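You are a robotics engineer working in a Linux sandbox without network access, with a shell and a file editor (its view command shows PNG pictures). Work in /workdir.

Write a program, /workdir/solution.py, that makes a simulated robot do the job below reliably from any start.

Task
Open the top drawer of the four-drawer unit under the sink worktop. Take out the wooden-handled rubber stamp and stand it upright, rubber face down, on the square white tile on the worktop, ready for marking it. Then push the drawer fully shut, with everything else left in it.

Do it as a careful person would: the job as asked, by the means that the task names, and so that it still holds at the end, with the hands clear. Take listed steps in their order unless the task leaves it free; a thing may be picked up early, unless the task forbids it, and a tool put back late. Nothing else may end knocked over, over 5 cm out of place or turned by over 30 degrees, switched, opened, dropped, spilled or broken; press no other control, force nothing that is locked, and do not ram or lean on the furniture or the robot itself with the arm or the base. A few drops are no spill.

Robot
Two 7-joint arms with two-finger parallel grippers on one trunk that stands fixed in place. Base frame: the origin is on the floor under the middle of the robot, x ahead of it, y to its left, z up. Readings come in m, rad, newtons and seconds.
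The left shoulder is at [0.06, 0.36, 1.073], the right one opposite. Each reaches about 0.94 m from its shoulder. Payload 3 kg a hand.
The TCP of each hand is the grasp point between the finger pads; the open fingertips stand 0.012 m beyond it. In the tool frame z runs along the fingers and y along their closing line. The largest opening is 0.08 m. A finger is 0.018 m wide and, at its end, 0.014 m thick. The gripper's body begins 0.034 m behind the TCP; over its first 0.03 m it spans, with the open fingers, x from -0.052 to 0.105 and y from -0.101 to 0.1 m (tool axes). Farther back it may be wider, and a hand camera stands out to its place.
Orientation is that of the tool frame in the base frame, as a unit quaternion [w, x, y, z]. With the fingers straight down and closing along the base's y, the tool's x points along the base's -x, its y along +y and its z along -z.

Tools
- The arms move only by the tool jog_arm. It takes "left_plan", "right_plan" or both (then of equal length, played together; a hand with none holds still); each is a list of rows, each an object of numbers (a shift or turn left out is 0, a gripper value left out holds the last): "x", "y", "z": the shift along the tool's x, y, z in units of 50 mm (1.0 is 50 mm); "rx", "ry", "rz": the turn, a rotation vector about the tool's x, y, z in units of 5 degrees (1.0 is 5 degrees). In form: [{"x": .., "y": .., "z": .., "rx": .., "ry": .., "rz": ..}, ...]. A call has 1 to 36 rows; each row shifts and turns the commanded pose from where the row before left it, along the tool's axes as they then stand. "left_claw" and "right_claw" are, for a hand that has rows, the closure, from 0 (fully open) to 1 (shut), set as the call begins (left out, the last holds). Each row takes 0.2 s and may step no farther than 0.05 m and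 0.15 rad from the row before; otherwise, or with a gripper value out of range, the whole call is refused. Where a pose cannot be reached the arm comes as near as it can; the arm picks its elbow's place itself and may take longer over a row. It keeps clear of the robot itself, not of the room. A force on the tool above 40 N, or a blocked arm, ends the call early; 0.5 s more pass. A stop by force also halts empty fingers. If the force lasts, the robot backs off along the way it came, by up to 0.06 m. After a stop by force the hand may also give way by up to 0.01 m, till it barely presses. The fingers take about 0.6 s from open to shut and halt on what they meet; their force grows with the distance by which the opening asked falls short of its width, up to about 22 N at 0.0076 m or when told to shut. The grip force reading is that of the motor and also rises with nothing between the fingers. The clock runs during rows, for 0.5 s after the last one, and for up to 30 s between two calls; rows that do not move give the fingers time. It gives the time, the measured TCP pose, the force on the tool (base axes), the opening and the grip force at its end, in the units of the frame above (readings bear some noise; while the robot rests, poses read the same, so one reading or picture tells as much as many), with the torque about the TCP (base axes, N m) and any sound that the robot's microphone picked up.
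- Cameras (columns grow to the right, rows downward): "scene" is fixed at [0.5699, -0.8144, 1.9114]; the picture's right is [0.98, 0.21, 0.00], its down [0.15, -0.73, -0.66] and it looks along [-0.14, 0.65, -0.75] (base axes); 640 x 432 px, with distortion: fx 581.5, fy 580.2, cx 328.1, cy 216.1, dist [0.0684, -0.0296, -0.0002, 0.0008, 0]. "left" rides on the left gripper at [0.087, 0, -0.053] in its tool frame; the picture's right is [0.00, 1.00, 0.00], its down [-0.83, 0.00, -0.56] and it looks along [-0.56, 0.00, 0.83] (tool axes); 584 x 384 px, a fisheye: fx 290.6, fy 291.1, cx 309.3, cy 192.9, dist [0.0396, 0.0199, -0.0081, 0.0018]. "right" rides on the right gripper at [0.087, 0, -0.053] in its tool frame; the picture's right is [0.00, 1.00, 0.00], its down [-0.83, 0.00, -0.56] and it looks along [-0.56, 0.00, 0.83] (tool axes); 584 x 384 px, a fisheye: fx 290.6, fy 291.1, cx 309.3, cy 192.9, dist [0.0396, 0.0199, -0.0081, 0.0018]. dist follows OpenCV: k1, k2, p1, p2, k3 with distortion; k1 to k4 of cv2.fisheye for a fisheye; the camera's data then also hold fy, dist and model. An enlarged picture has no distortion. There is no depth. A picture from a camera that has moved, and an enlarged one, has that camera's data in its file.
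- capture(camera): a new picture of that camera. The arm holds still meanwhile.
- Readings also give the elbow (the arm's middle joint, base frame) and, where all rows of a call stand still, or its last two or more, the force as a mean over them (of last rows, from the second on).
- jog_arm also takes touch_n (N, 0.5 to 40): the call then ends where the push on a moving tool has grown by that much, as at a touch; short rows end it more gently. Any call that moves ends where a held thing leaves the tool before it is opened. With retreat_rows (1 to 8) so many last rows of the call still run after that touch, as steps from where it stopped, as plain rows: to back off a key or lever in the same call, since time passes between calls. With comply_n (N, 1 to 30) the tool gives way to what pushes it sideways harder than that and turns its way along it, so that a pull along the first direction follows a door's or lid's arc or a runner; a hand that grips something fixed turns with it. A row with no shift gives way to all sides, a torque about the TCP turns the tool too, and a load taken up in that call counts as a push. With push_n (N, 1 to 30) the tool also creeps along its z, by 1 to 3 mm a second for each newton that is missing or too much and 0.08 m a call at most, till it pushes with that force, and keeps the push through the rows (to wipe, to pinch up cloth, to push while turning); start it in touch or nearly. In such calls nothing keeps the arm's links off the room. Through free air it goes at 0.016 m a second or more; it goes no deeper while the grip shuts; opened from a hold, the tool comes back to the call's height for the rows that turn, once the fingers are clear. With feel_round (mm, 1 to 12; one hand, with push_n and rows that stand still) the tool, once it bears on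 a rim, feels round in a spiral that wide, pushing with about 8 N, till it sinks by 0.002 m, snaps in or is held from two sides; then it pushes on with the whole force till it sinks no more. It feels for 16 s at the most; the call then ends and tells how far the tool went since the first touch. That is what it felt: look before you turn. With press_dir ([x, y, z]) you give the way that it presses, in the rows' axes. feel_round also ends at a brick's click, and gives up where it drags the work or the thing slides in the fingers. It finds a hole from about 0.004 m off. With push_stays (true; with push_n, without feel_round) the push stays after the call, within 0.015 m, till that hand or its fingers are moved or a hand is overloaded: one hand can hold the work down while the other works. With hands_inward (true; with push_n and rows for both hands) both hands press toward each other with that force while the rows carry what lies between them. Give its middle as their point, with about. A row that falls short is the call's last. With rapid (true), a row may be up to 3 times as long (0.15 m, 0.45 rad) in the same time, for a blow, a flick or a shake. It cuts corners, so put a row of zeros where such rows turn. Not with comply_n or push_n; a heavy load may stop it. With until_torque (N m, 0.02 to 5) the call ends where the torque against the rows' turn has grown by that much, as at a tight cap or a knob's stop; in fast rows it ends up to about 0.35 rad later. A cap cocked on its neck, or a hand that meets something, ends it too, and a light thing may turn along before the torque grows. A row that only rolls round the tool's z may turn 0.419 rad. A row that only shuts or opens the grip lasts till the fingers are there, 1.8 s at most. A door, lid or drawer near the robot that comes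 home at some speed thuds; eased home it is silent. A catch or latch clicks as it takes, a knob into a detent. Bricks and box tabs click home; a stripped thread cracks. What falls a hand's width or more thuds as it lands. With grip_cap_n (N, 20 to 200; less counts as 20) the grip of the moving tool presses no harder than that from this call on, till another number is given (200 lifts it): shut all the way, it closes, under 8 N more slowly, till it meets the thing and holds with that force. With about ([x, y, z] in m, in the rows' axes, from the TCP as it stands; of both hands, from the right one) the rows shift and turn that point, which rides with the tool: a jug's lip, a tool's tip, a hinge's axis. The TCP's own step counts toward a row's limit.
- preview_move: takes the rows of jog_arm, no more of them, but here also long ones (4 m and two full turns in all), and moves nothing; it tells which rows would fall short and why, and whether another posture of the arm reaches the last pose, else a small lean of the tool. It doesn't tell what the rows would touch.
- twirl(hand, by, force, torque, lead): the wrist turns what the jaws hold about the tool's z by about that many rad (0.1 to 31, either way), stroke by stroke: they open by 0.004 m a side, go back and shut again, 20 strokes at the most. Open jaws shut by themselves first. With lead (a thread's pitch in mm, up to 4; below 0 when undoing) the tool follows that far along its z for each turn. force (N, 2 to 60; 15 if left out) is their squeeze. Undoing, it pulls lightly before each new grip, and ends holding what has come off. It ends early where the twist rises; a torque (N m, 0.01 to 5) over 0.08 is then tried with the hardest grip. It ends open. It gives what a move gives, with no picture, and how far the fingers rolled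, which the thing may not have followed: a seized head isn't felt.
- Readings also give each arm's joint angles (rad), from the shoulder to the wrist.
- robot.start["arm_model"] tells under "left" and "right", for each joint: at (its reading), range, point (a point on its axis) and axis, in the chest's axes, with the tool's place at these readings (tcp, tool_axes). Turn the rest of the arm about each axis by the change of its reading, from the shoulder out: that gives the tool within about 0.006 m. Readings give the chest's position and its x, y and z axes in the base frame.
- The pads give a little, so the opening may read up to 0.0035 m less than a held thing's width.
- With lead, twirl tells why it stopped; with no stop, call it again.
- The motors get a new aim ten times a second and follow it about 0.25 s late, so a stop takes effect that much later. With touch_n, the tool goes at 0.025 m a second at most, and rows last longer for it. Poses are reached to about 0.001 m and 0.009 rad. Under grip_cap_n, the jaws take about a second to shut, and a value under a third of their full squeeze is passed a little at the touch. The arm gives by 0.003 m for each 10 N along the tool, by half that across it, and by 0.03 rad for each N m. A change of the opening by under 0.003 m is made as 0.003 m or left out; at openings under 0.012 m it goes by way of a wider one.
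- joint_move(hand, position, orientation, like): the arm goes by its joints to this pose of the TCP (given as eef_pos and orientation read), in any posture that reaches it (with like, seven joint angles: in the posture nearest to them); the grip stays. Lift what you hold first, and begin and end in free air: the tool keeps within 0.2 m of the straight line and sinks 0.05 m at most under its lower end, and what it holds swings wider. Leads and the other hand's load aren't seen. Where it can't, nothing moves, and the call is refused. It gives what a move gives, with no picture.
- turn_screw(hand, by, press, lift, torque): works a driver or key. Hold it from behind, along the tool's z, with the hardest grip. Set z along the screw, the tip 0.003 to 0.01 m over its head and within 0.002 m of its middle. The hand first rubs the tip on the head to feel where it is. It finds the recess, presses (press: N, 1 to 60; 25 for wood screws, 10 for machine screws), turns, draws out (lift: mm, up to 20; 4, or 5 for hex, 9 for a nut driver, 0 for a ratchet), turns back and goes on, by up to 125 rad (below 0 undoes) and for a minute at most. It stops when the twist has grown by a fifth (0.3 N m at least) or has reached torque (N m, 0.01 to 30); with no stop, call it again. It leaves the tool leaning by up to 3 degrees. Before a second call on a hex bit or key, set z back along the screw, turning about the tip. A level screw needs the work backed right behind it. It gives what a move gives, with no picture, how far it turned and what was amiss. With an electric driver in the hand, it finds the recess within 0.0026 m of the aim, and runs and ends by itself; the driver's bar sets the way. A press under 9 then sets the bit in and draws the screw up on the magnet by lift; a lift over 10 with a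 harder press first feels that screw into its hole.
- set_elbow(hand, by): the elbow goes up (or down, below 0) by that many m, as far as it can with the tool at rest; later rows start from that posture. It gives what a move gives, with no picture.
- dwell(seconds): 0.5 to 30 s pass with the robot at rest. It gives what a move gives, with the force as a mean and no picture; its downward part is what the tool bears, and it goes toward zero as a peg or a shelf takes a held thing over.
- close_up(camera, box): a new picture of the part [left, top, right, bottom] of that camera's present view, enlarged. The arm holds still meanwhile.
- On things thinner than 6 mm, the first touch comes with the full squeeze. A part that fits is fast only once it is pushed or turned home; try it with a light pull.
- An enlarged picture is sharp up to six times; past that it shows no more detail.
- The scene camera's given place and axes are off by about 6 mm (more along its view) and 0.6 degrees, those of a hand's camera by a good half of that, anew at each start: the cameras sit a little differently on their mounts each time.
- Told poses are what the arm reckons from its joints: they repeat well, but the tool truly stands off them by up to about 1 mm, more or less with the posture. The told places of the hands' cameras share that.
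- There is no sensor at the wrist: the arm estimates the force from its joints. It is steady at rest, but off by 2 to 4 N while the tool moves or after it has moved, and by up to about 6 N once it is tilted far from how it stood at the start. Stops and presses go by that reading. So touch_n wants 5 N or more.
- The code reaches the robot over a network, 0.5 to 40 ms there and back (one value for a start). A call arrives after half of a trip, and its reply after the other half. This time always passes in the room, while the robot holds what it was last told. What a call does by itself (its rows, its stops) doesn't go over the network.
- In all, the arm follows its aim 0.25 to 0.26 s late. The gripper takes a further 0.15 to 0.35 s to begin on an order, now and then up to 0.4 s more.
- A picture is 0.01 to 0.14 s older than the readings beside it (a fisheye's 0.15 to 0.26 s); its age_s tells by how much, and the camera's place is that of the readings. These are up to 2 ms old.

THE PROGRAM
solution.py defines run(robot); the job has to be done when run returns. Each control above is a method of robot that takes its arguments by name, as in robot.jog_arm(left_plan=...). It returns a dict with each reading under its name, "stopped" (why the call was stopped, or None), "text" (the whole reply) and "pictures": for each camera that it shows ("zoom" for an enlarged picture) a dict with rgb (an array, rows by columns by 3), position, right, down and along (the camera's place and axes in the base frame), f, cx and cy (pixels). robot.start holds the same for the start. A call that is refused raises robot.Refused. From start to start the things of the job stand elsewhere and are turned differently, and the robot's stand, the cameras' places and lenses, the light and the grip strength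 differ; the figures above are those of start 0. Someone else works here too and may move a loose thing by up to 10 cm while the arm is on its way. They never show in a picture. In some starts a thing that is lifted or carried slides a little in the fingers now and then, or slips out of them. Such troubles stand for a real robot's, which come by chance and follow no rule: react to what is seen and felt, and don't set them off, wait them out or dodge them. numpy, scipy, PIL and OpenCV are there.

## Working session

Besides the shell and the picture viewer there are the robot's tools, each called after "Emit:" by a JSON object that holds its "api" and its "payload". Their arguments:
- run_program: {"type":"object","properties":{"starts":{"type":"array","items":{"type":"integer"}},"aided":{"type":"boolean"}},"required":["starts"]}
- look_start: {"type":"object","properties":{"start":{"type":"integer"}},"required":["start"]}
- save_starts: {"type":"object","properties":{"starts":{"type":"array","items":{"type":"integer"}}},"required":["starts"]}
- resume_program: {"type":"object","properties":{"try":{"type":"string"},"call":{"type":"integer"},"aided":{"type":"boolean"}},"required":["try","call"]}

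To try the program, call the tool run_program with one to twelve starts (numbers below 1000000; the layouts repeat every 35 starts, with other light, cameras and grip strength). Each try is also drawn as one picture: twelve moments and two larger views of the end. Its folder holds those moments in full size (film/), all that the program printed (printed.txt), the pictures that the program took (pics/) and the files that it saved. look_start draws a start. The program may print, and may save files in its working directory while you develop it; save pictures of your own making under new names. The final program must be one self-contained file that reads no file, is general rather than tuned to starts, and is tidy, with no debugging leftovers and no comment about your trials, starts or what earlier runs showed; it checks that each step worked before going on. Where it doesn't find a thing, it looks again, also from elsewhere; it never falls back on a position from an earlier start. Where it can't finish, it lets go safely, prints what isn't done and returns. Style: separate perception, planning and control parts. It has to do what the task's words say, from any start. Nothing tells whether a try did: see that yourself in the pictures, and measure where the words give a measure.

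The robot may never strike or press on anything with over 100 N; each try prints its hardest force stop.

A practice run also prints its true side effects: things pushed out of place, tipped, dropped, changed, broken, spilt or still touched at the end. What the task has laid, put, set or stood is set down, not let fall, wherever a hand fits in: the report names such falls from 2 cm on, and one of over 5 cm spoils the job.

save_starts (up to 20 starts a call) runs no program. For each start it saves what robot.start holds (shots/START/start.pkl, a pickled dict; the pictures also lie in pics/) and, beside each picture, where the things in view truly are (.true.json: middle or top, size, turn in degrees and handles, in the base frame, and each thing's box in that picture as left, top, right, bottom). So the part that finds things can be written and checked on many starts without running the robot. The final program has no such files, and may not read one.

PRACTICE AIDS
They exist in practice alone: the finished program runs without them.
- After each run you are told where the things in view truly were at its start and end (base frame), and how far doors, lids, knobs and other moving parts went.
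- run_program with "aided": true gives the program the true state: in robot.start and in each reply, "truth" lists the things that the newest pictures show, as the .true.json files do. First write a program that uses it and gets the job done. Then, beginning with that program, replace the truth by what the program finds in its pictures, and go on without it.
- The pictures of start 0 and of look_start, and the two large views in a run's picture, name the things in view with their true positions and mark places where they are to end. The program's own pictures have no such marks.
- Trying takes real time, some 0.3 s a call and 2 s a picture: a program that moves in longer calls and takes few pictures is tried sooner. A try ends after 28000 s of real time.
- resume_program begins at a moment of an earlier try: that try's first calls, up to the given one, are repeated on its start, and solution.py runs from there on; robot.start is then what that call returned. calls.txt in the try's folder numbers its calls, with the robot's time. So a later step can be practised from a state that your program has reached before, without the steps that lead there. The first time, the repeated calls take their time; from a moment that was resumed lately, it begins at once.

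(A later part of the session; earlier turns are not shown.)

View /tmp/m_scene_0.png

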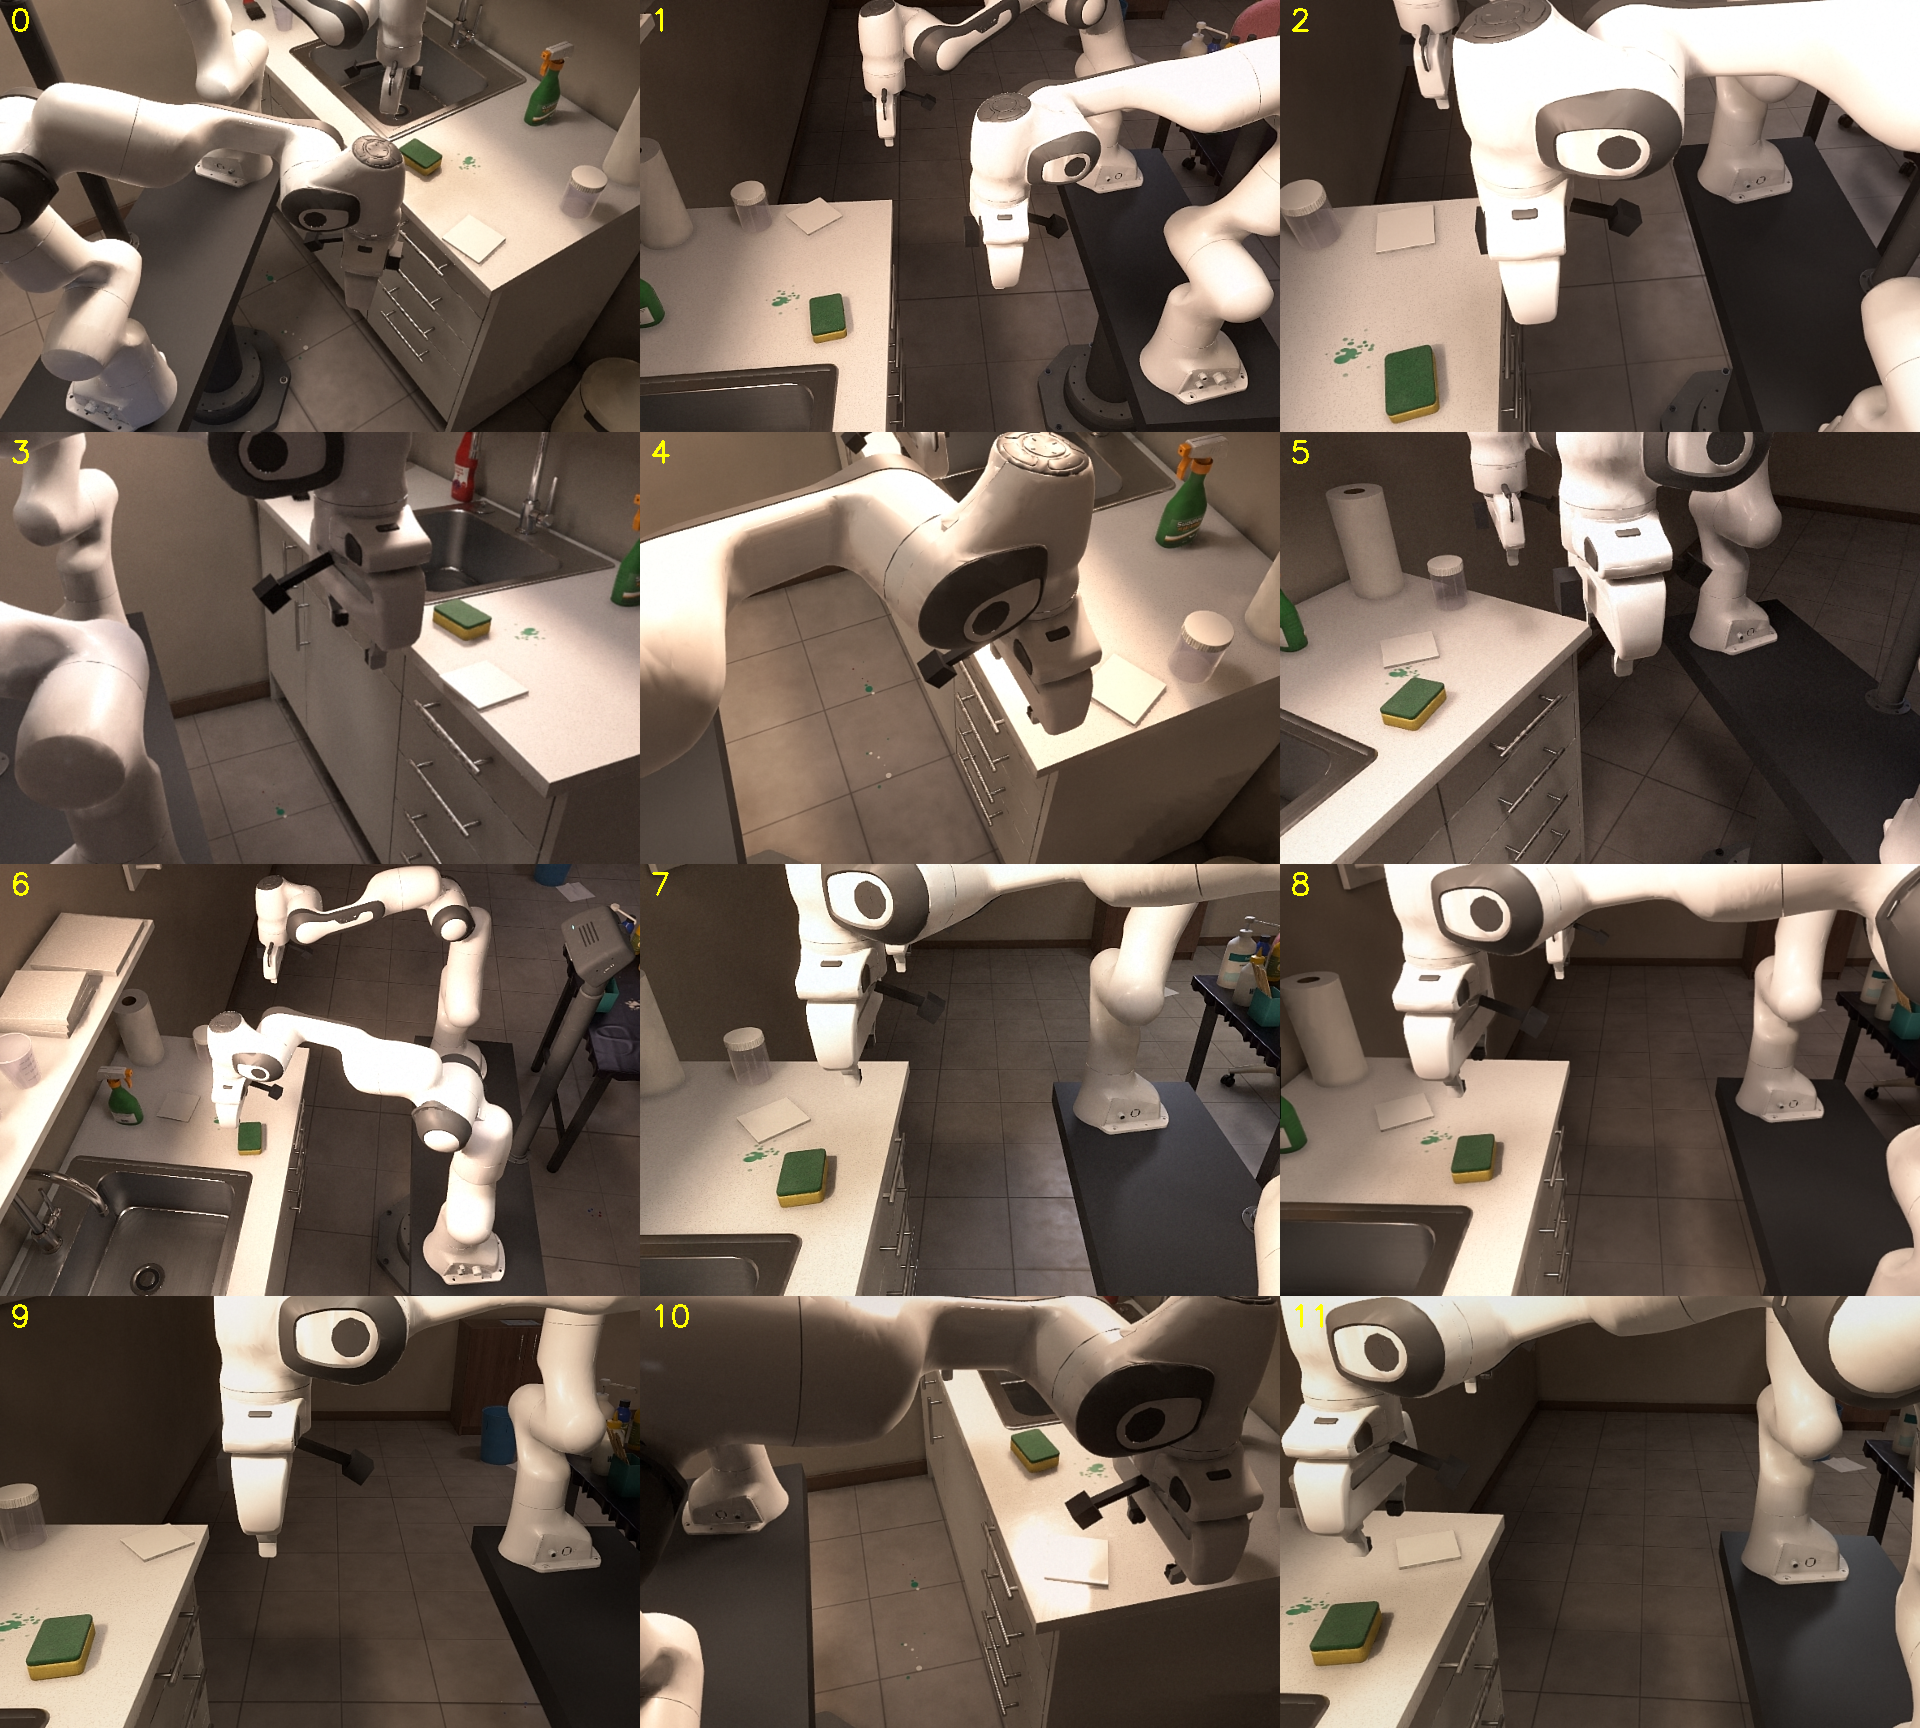

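View /tmp/m_scene_12.png

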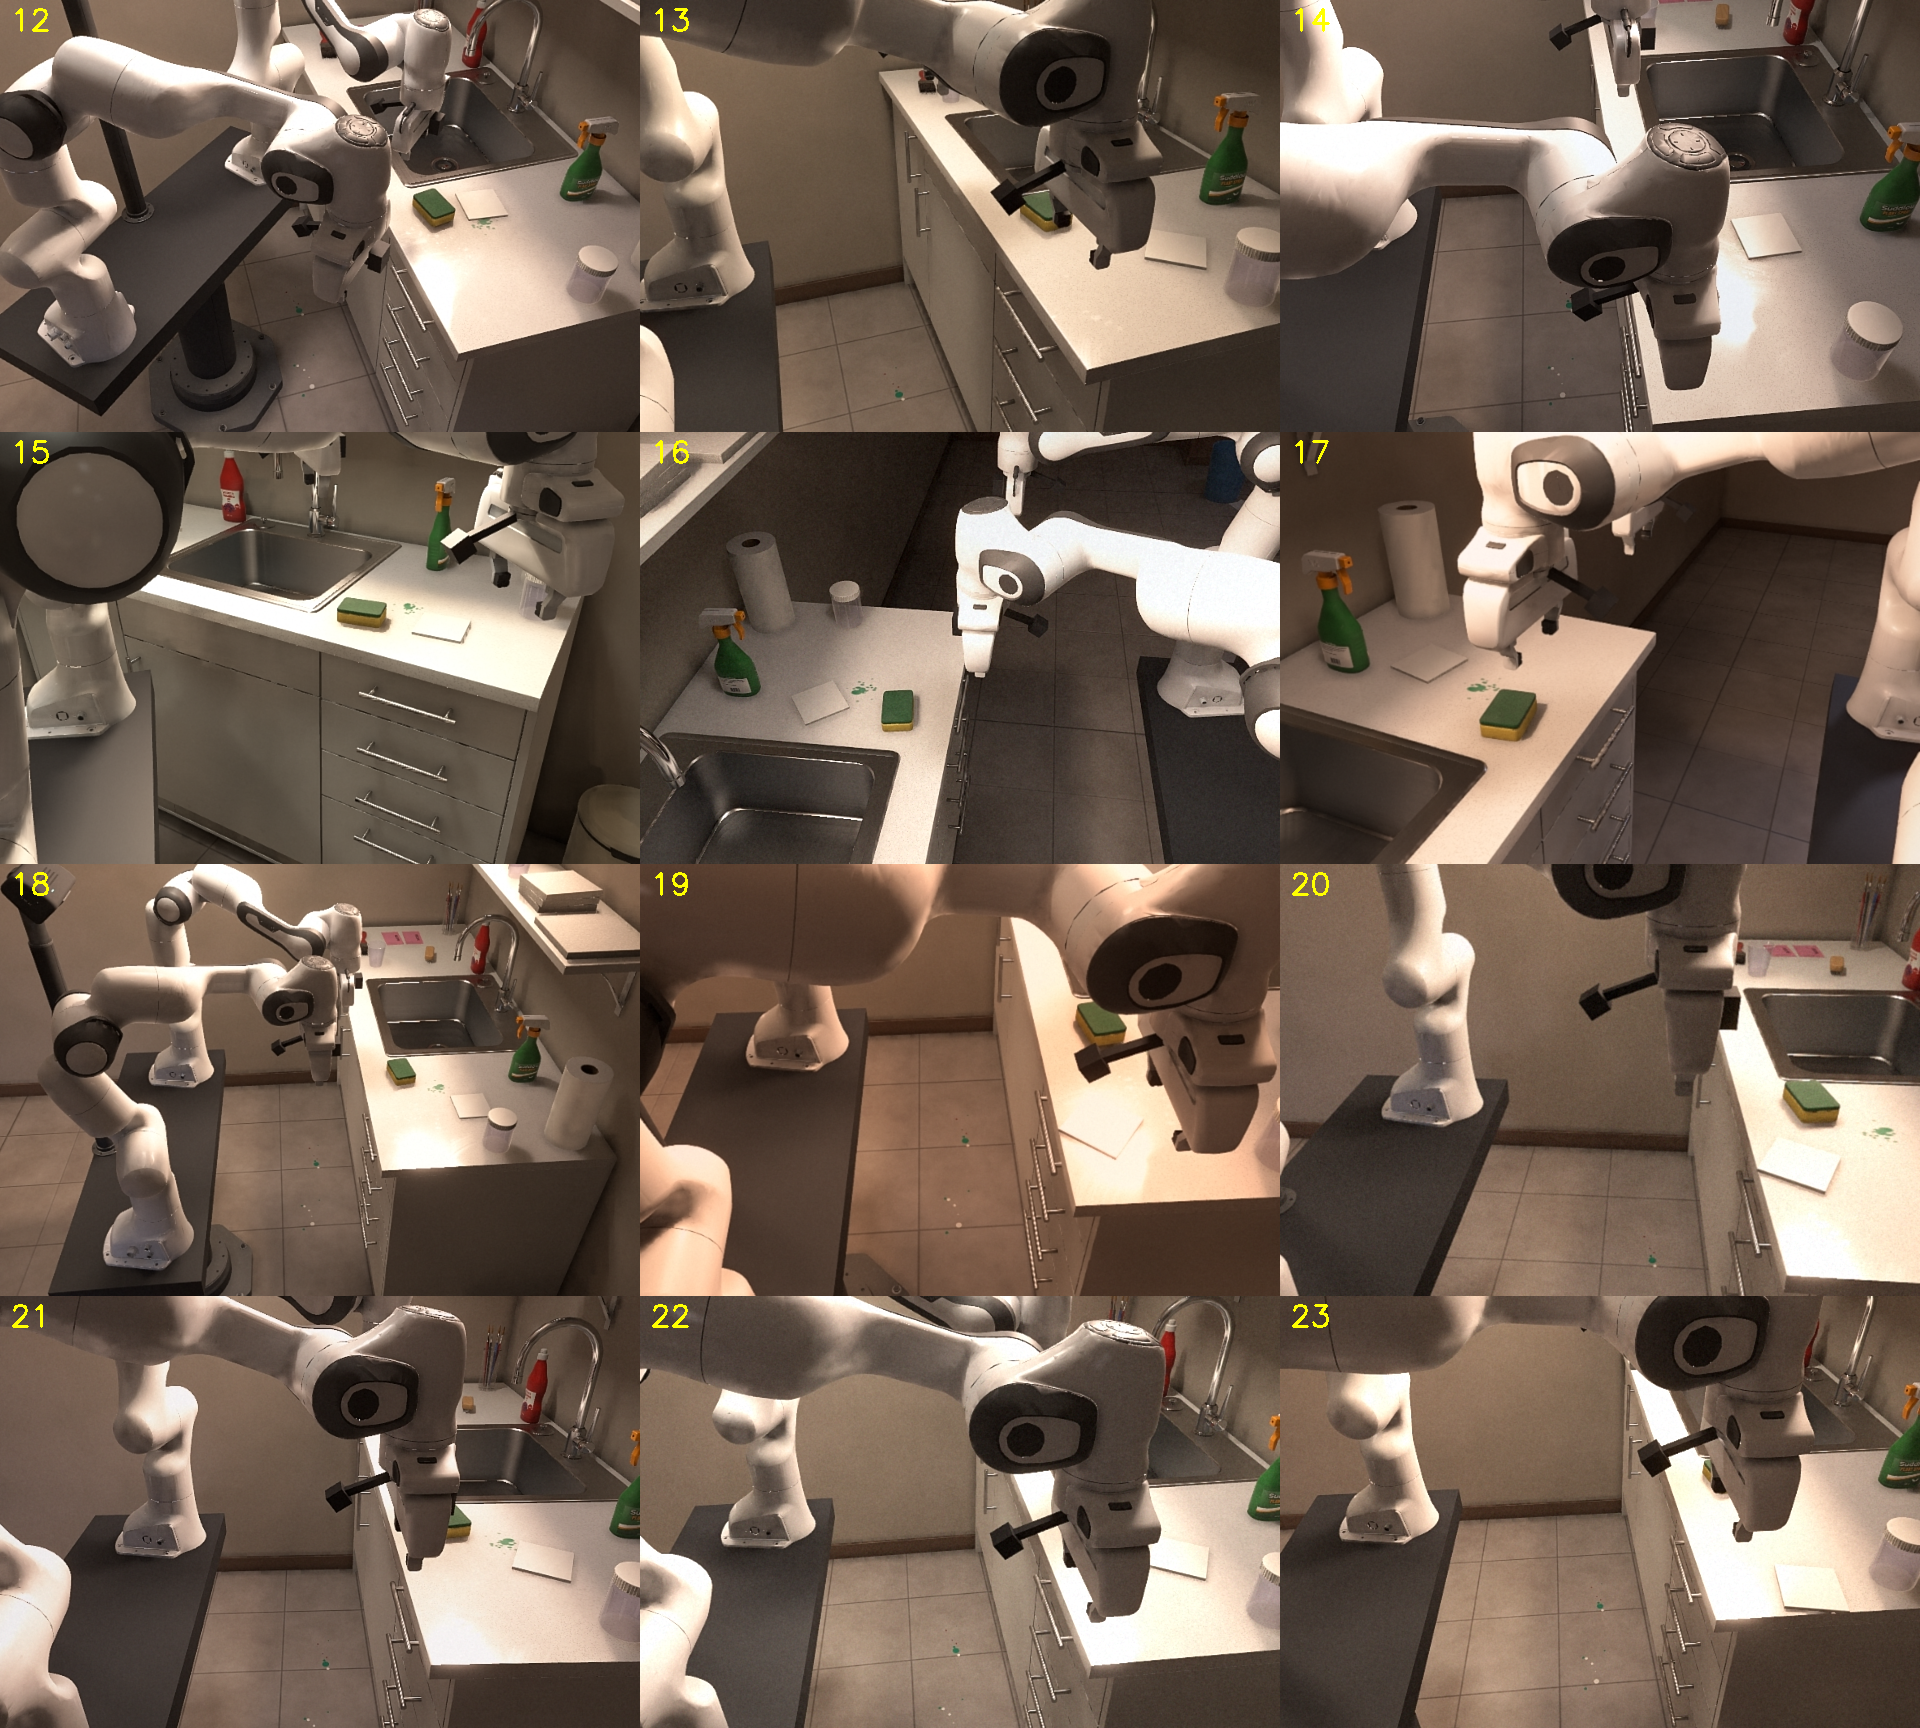

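View /tmp/m_right_0.png

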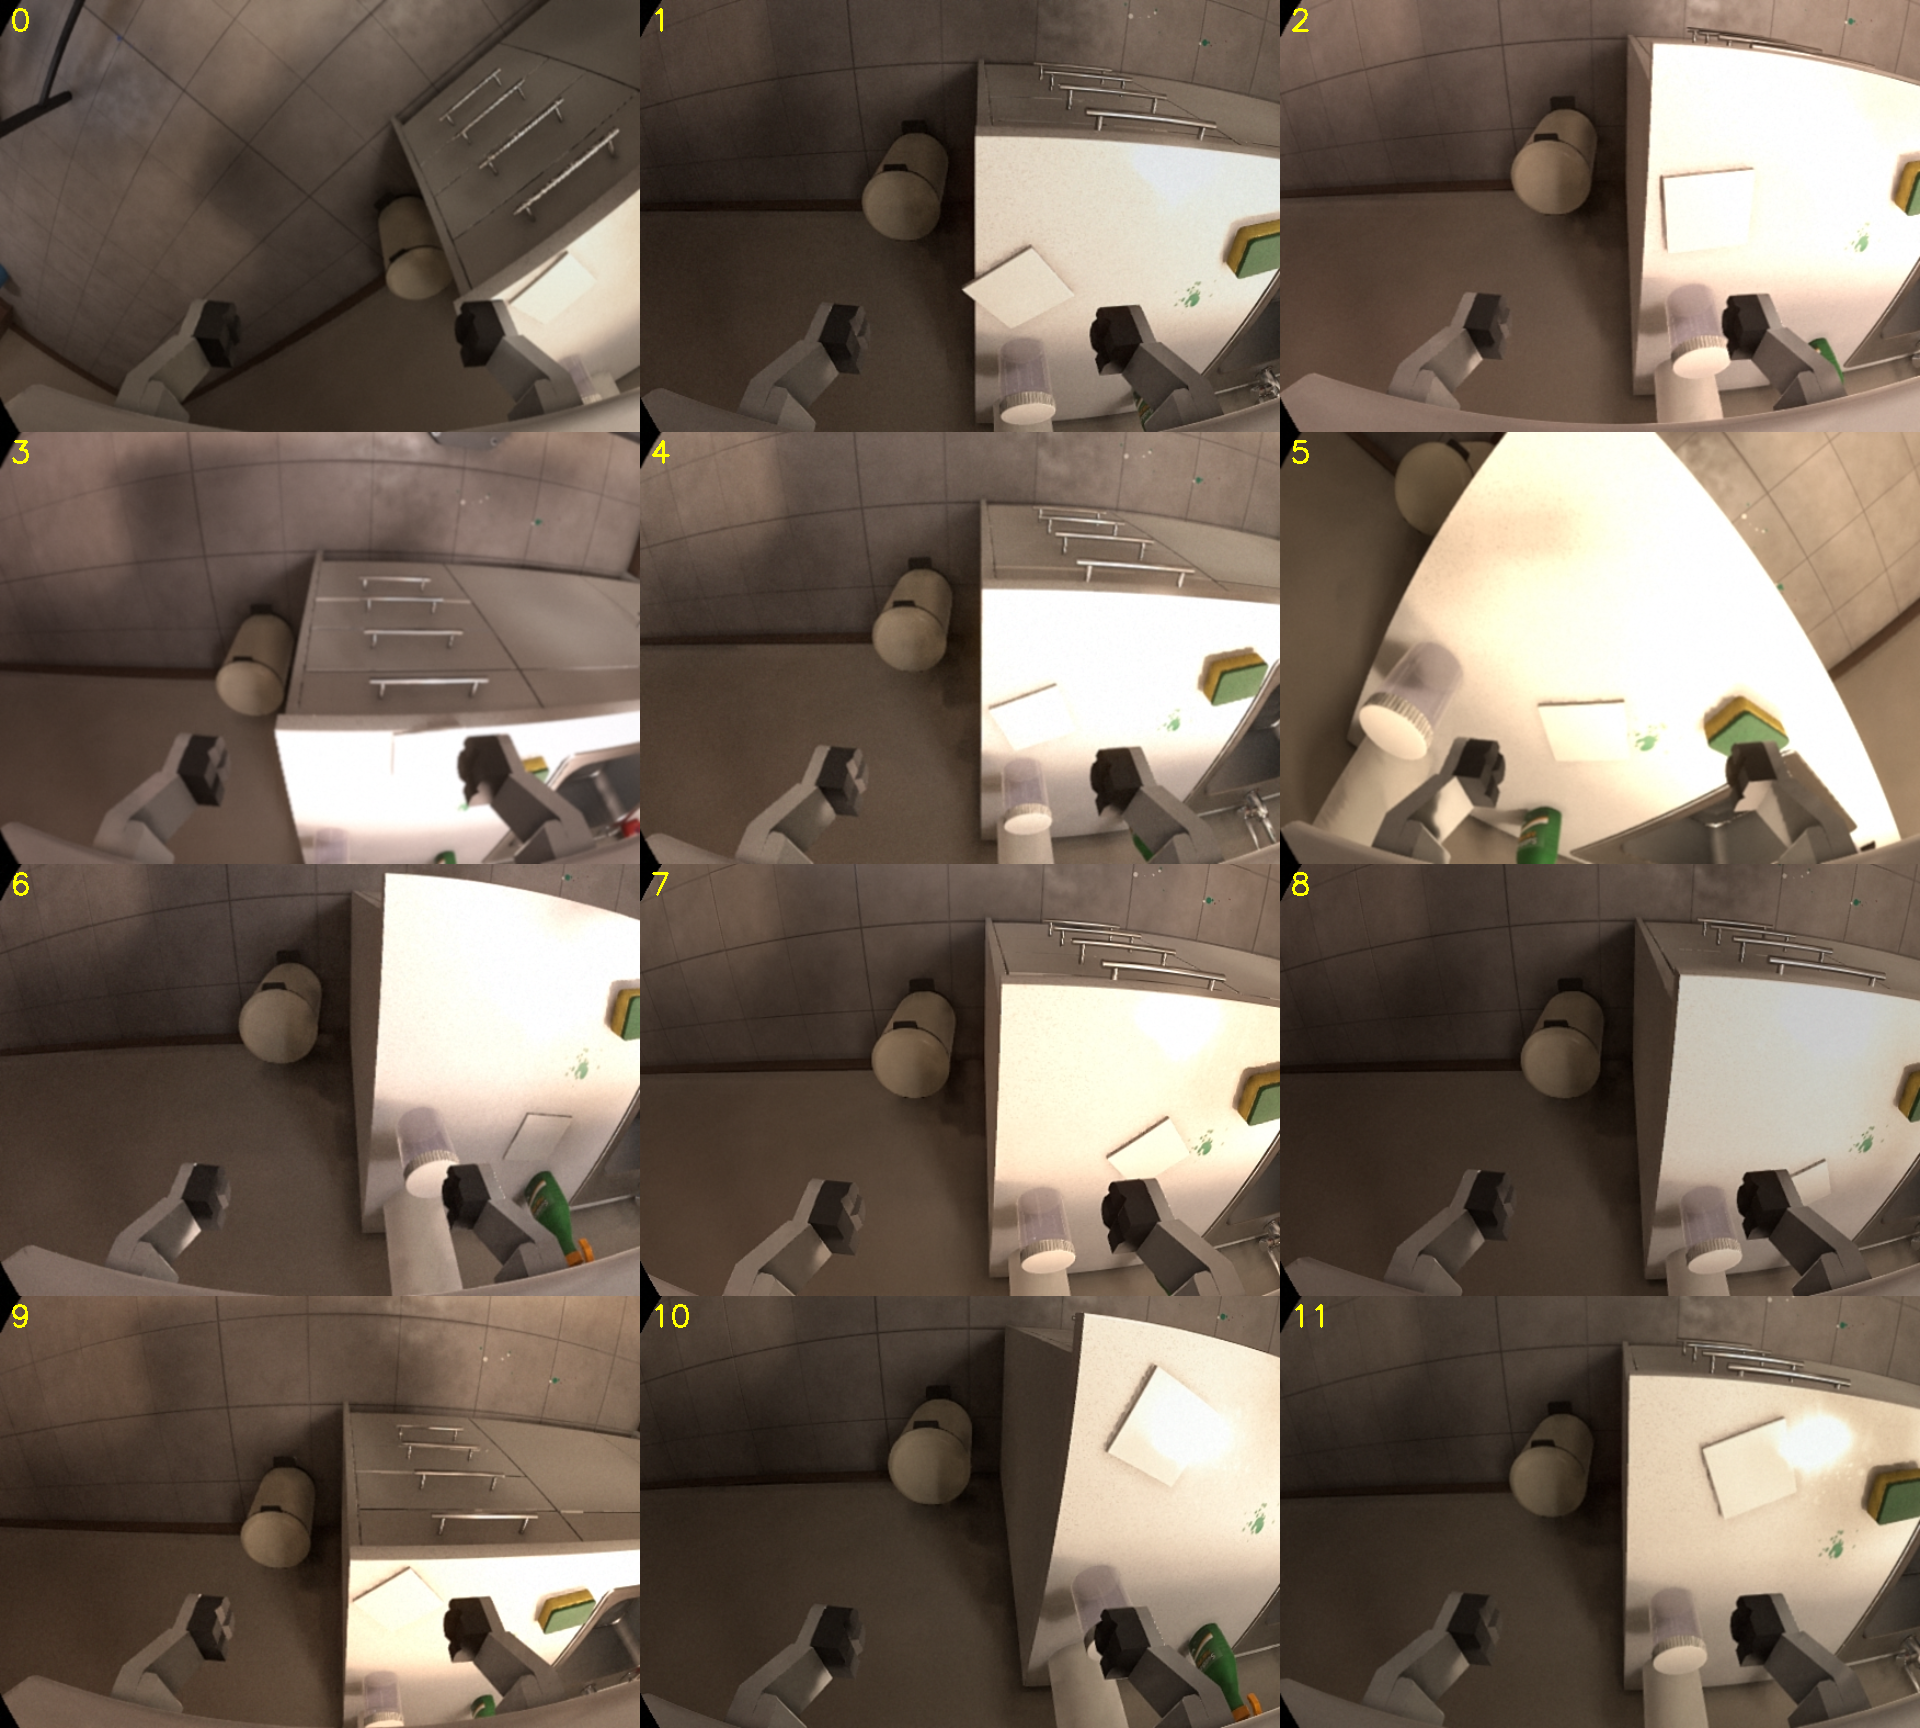

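```bash
mkdir -p /workdir/dev; cd /workdir/dev; cat > cam.py <<'E'
import numpy as np, cv2, pickle, json
class Cam:
    def __init__(s,p):
        s.rgb=p.get('rgb'); s.c=np.array(p['position'],float)
        R=np.array([p['right'],p['down'],p['along']],float); u,_,v=np.linalg.svd(R); s.R=u@v
        s.fx=p['f']; s.fy=p.get('fy',p['f']); s.cx=p['cx']; s.cy=p['cy']
        s.model=p.get('model'); s.k=np.array(p.get('dist',[0]*5),float)
    def proj(s,P):
        P=np.asarray(P,float); q=(P-s.c)@s.R.T
        if s.model=='fisheye':
            r=np.hypot(q[...,0],q[...,1]); t=np.arctan2(r,q[...,2]); t2=t*t;k=s.k
            td=t*(1+t2*(k[0]+t2*(k[1]+t2*(k[2]+t2*k[3])))); a=td/np.maximum(r,1e-9)
            x=q[...,0]*a;y=q[...,1]*a
        else:
            x=q[...,0]/q[...,2];y=q[...,1]/q[...,2]
            if s.model=='radial':
                k=s.k;r2=x*x+y*y;g=1+r2*(k[0]+r2*(k[1]+r2*k[4]))
                x,y=x*g+2*k[2]*x*y+k[3]*(r2+2*x*x),y*g+k[2]*(r2+2*y*y)+2*k[3]*x*y
        return np.stack([s.fx*x+s.cx,s.fy*y+s.cy],-1)
    def ray(s,uv):
        uv=np.asarray(uv,float);x=(uv[...,0]-s.cx)/s.fx;y=(uv[...,1]-s.cy)/s.fy;k=s.k
        if s.model=='fisheye':
            td=np.hypot(x,y);t=td.copy()
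            for _ in range(12):
                t2=t*t;t=td/(1+t2*(k[0]+t2*(k[1]+t2*(k[2]+t2*k[3]))))
            a=np.sin(t)/np.maximum(td,1e-9);d=np.stack([x*a,y*a,np.cos(t)],-1)
        else:
            x0,y0=x,y
            if s.model=='radial':
                for _ in range(12):
                    r2=x*x+y*y;g=1+r2*(k[0]+r2*(k[1]+r2*k[4]));x=x0/g;y=y0/g
            d=np.stack([x,y,np.ones_like(x)],-1);d/=np.linalg.norm(d,axis=-1,keepdims=True)
        return d@s.R
    def hit(s,uv,z):
        d=s.ray(uv);return s.c+d*((z-s.c[2])/d[...,2])[...,None]
    def hitp(s,uv,p,n):
        d=s.ray(uv);return s.c+d*(((np.array(p)-s.c)@n)/(d@n))[...,None]
def start(s): return pickle.load(open(f'/workdir/shots/{s}/start.pkl','rb'))
def truth(s):
    th={}
    for c in ['scene','left','right']:
        for t in json.load(open(f'/workdir/shots/{s}/pics/000_{c}.true.json'))['things']: th[t['name']]=t
    return th
def load(path):
    p=json.load(open(path[:-4]+'.json'));p['rgb']=cv2.imread(path)[:,:,::-1].copy();return Cam(p)
def ortho(cam,o,u,v,nu,nv,res):
    U,V=np.meshgrid(np.arange(nu)*res,np.arange(nv)*res)
    P=np.array(o)+U[...,None]*np.array(u)+V[...,None]*np.array(v)
    m=cam.proj(P).astype(np.float32)
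    return cv2.remap(cam.rgb,m[...,0],m[...,1],cv2.INTER_CUBIC)
E
python3 - <<'E'
from cam import *
d=start(1);c=Cam(d['pictures']['scene'])
print('platform',c.hit([[1060-640,172],[1150-640,430],[1185-640,150]],0.74))
d=start(12);c=Cam(d['pictures']['scene'])
print('platform',c.hit([[100,400],[0,345],[280,215]],0.74))
d=start(18);c=Cam(d['pictures']['scene'])
print('platform',c.hit([[198,1290-864],[225,1052-864],[50,1285-864]],0.74))
# front face
d=start(15);c=Cam(d['pictures']['scene']);h=np.array(truth(15)['top worktop drawer']['handles'][0])
n=np.array([-1,-1,0])/2**.5; r=np.array([1,-1,0])/2**.5
im=ortho(c,h-n*0.035-r*0.4+[0,0,0.15],r,[0,0,-1],800,600,0.001)
d=start(9);c=Cam(d['pictures']['right']);h=np.array(truth(9)['top worktop drawer']['handles'][0])
n=np.array([-1,0,0]); r=np.array([0,-1,0])
im2=ortho(c,h-n*0.035-r*0.4+[0,0,0.15],r,[0,0,-1],800,600,0.001)
ims=[]
for s,cm in[(18,'scene'),(6,'scene')]:
    d=start(s);c=Cam(d['pictures'][cm]);h=np.array(truth(s)['top worktop drawer']['handles'][0])
    ims.append(ortho(c,h-r*0.4+[0.65,0,0.105],r,n,800,750,0.001))
M=np.vstack([np.hstack([im,im2]),np.hstack(ims)])
cv2.imwrite('/tmp/a.png',M[:,:,::-1])
E
```

```text
platform [[ 0.18444335 -0.36861721  0.74      ]
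 [ 0.17651207  0.51103133  0.74      ]
 [-0.24947646 -0.45665205  0.74      ]]
platform [[ 0.16159535 -0.47279067  0.74      ]
 [-0.13993853 -0.47404069  0.74      ]
 [ 0.18442859  0.20688607  0.74      ]]
platform [[ 0.15118485 -0.50982749  0.74      ]
 [ 0.15471196  0.48666514  0.74      ]
 [-0.20638131 -0.46332832  0.74      ]]
```

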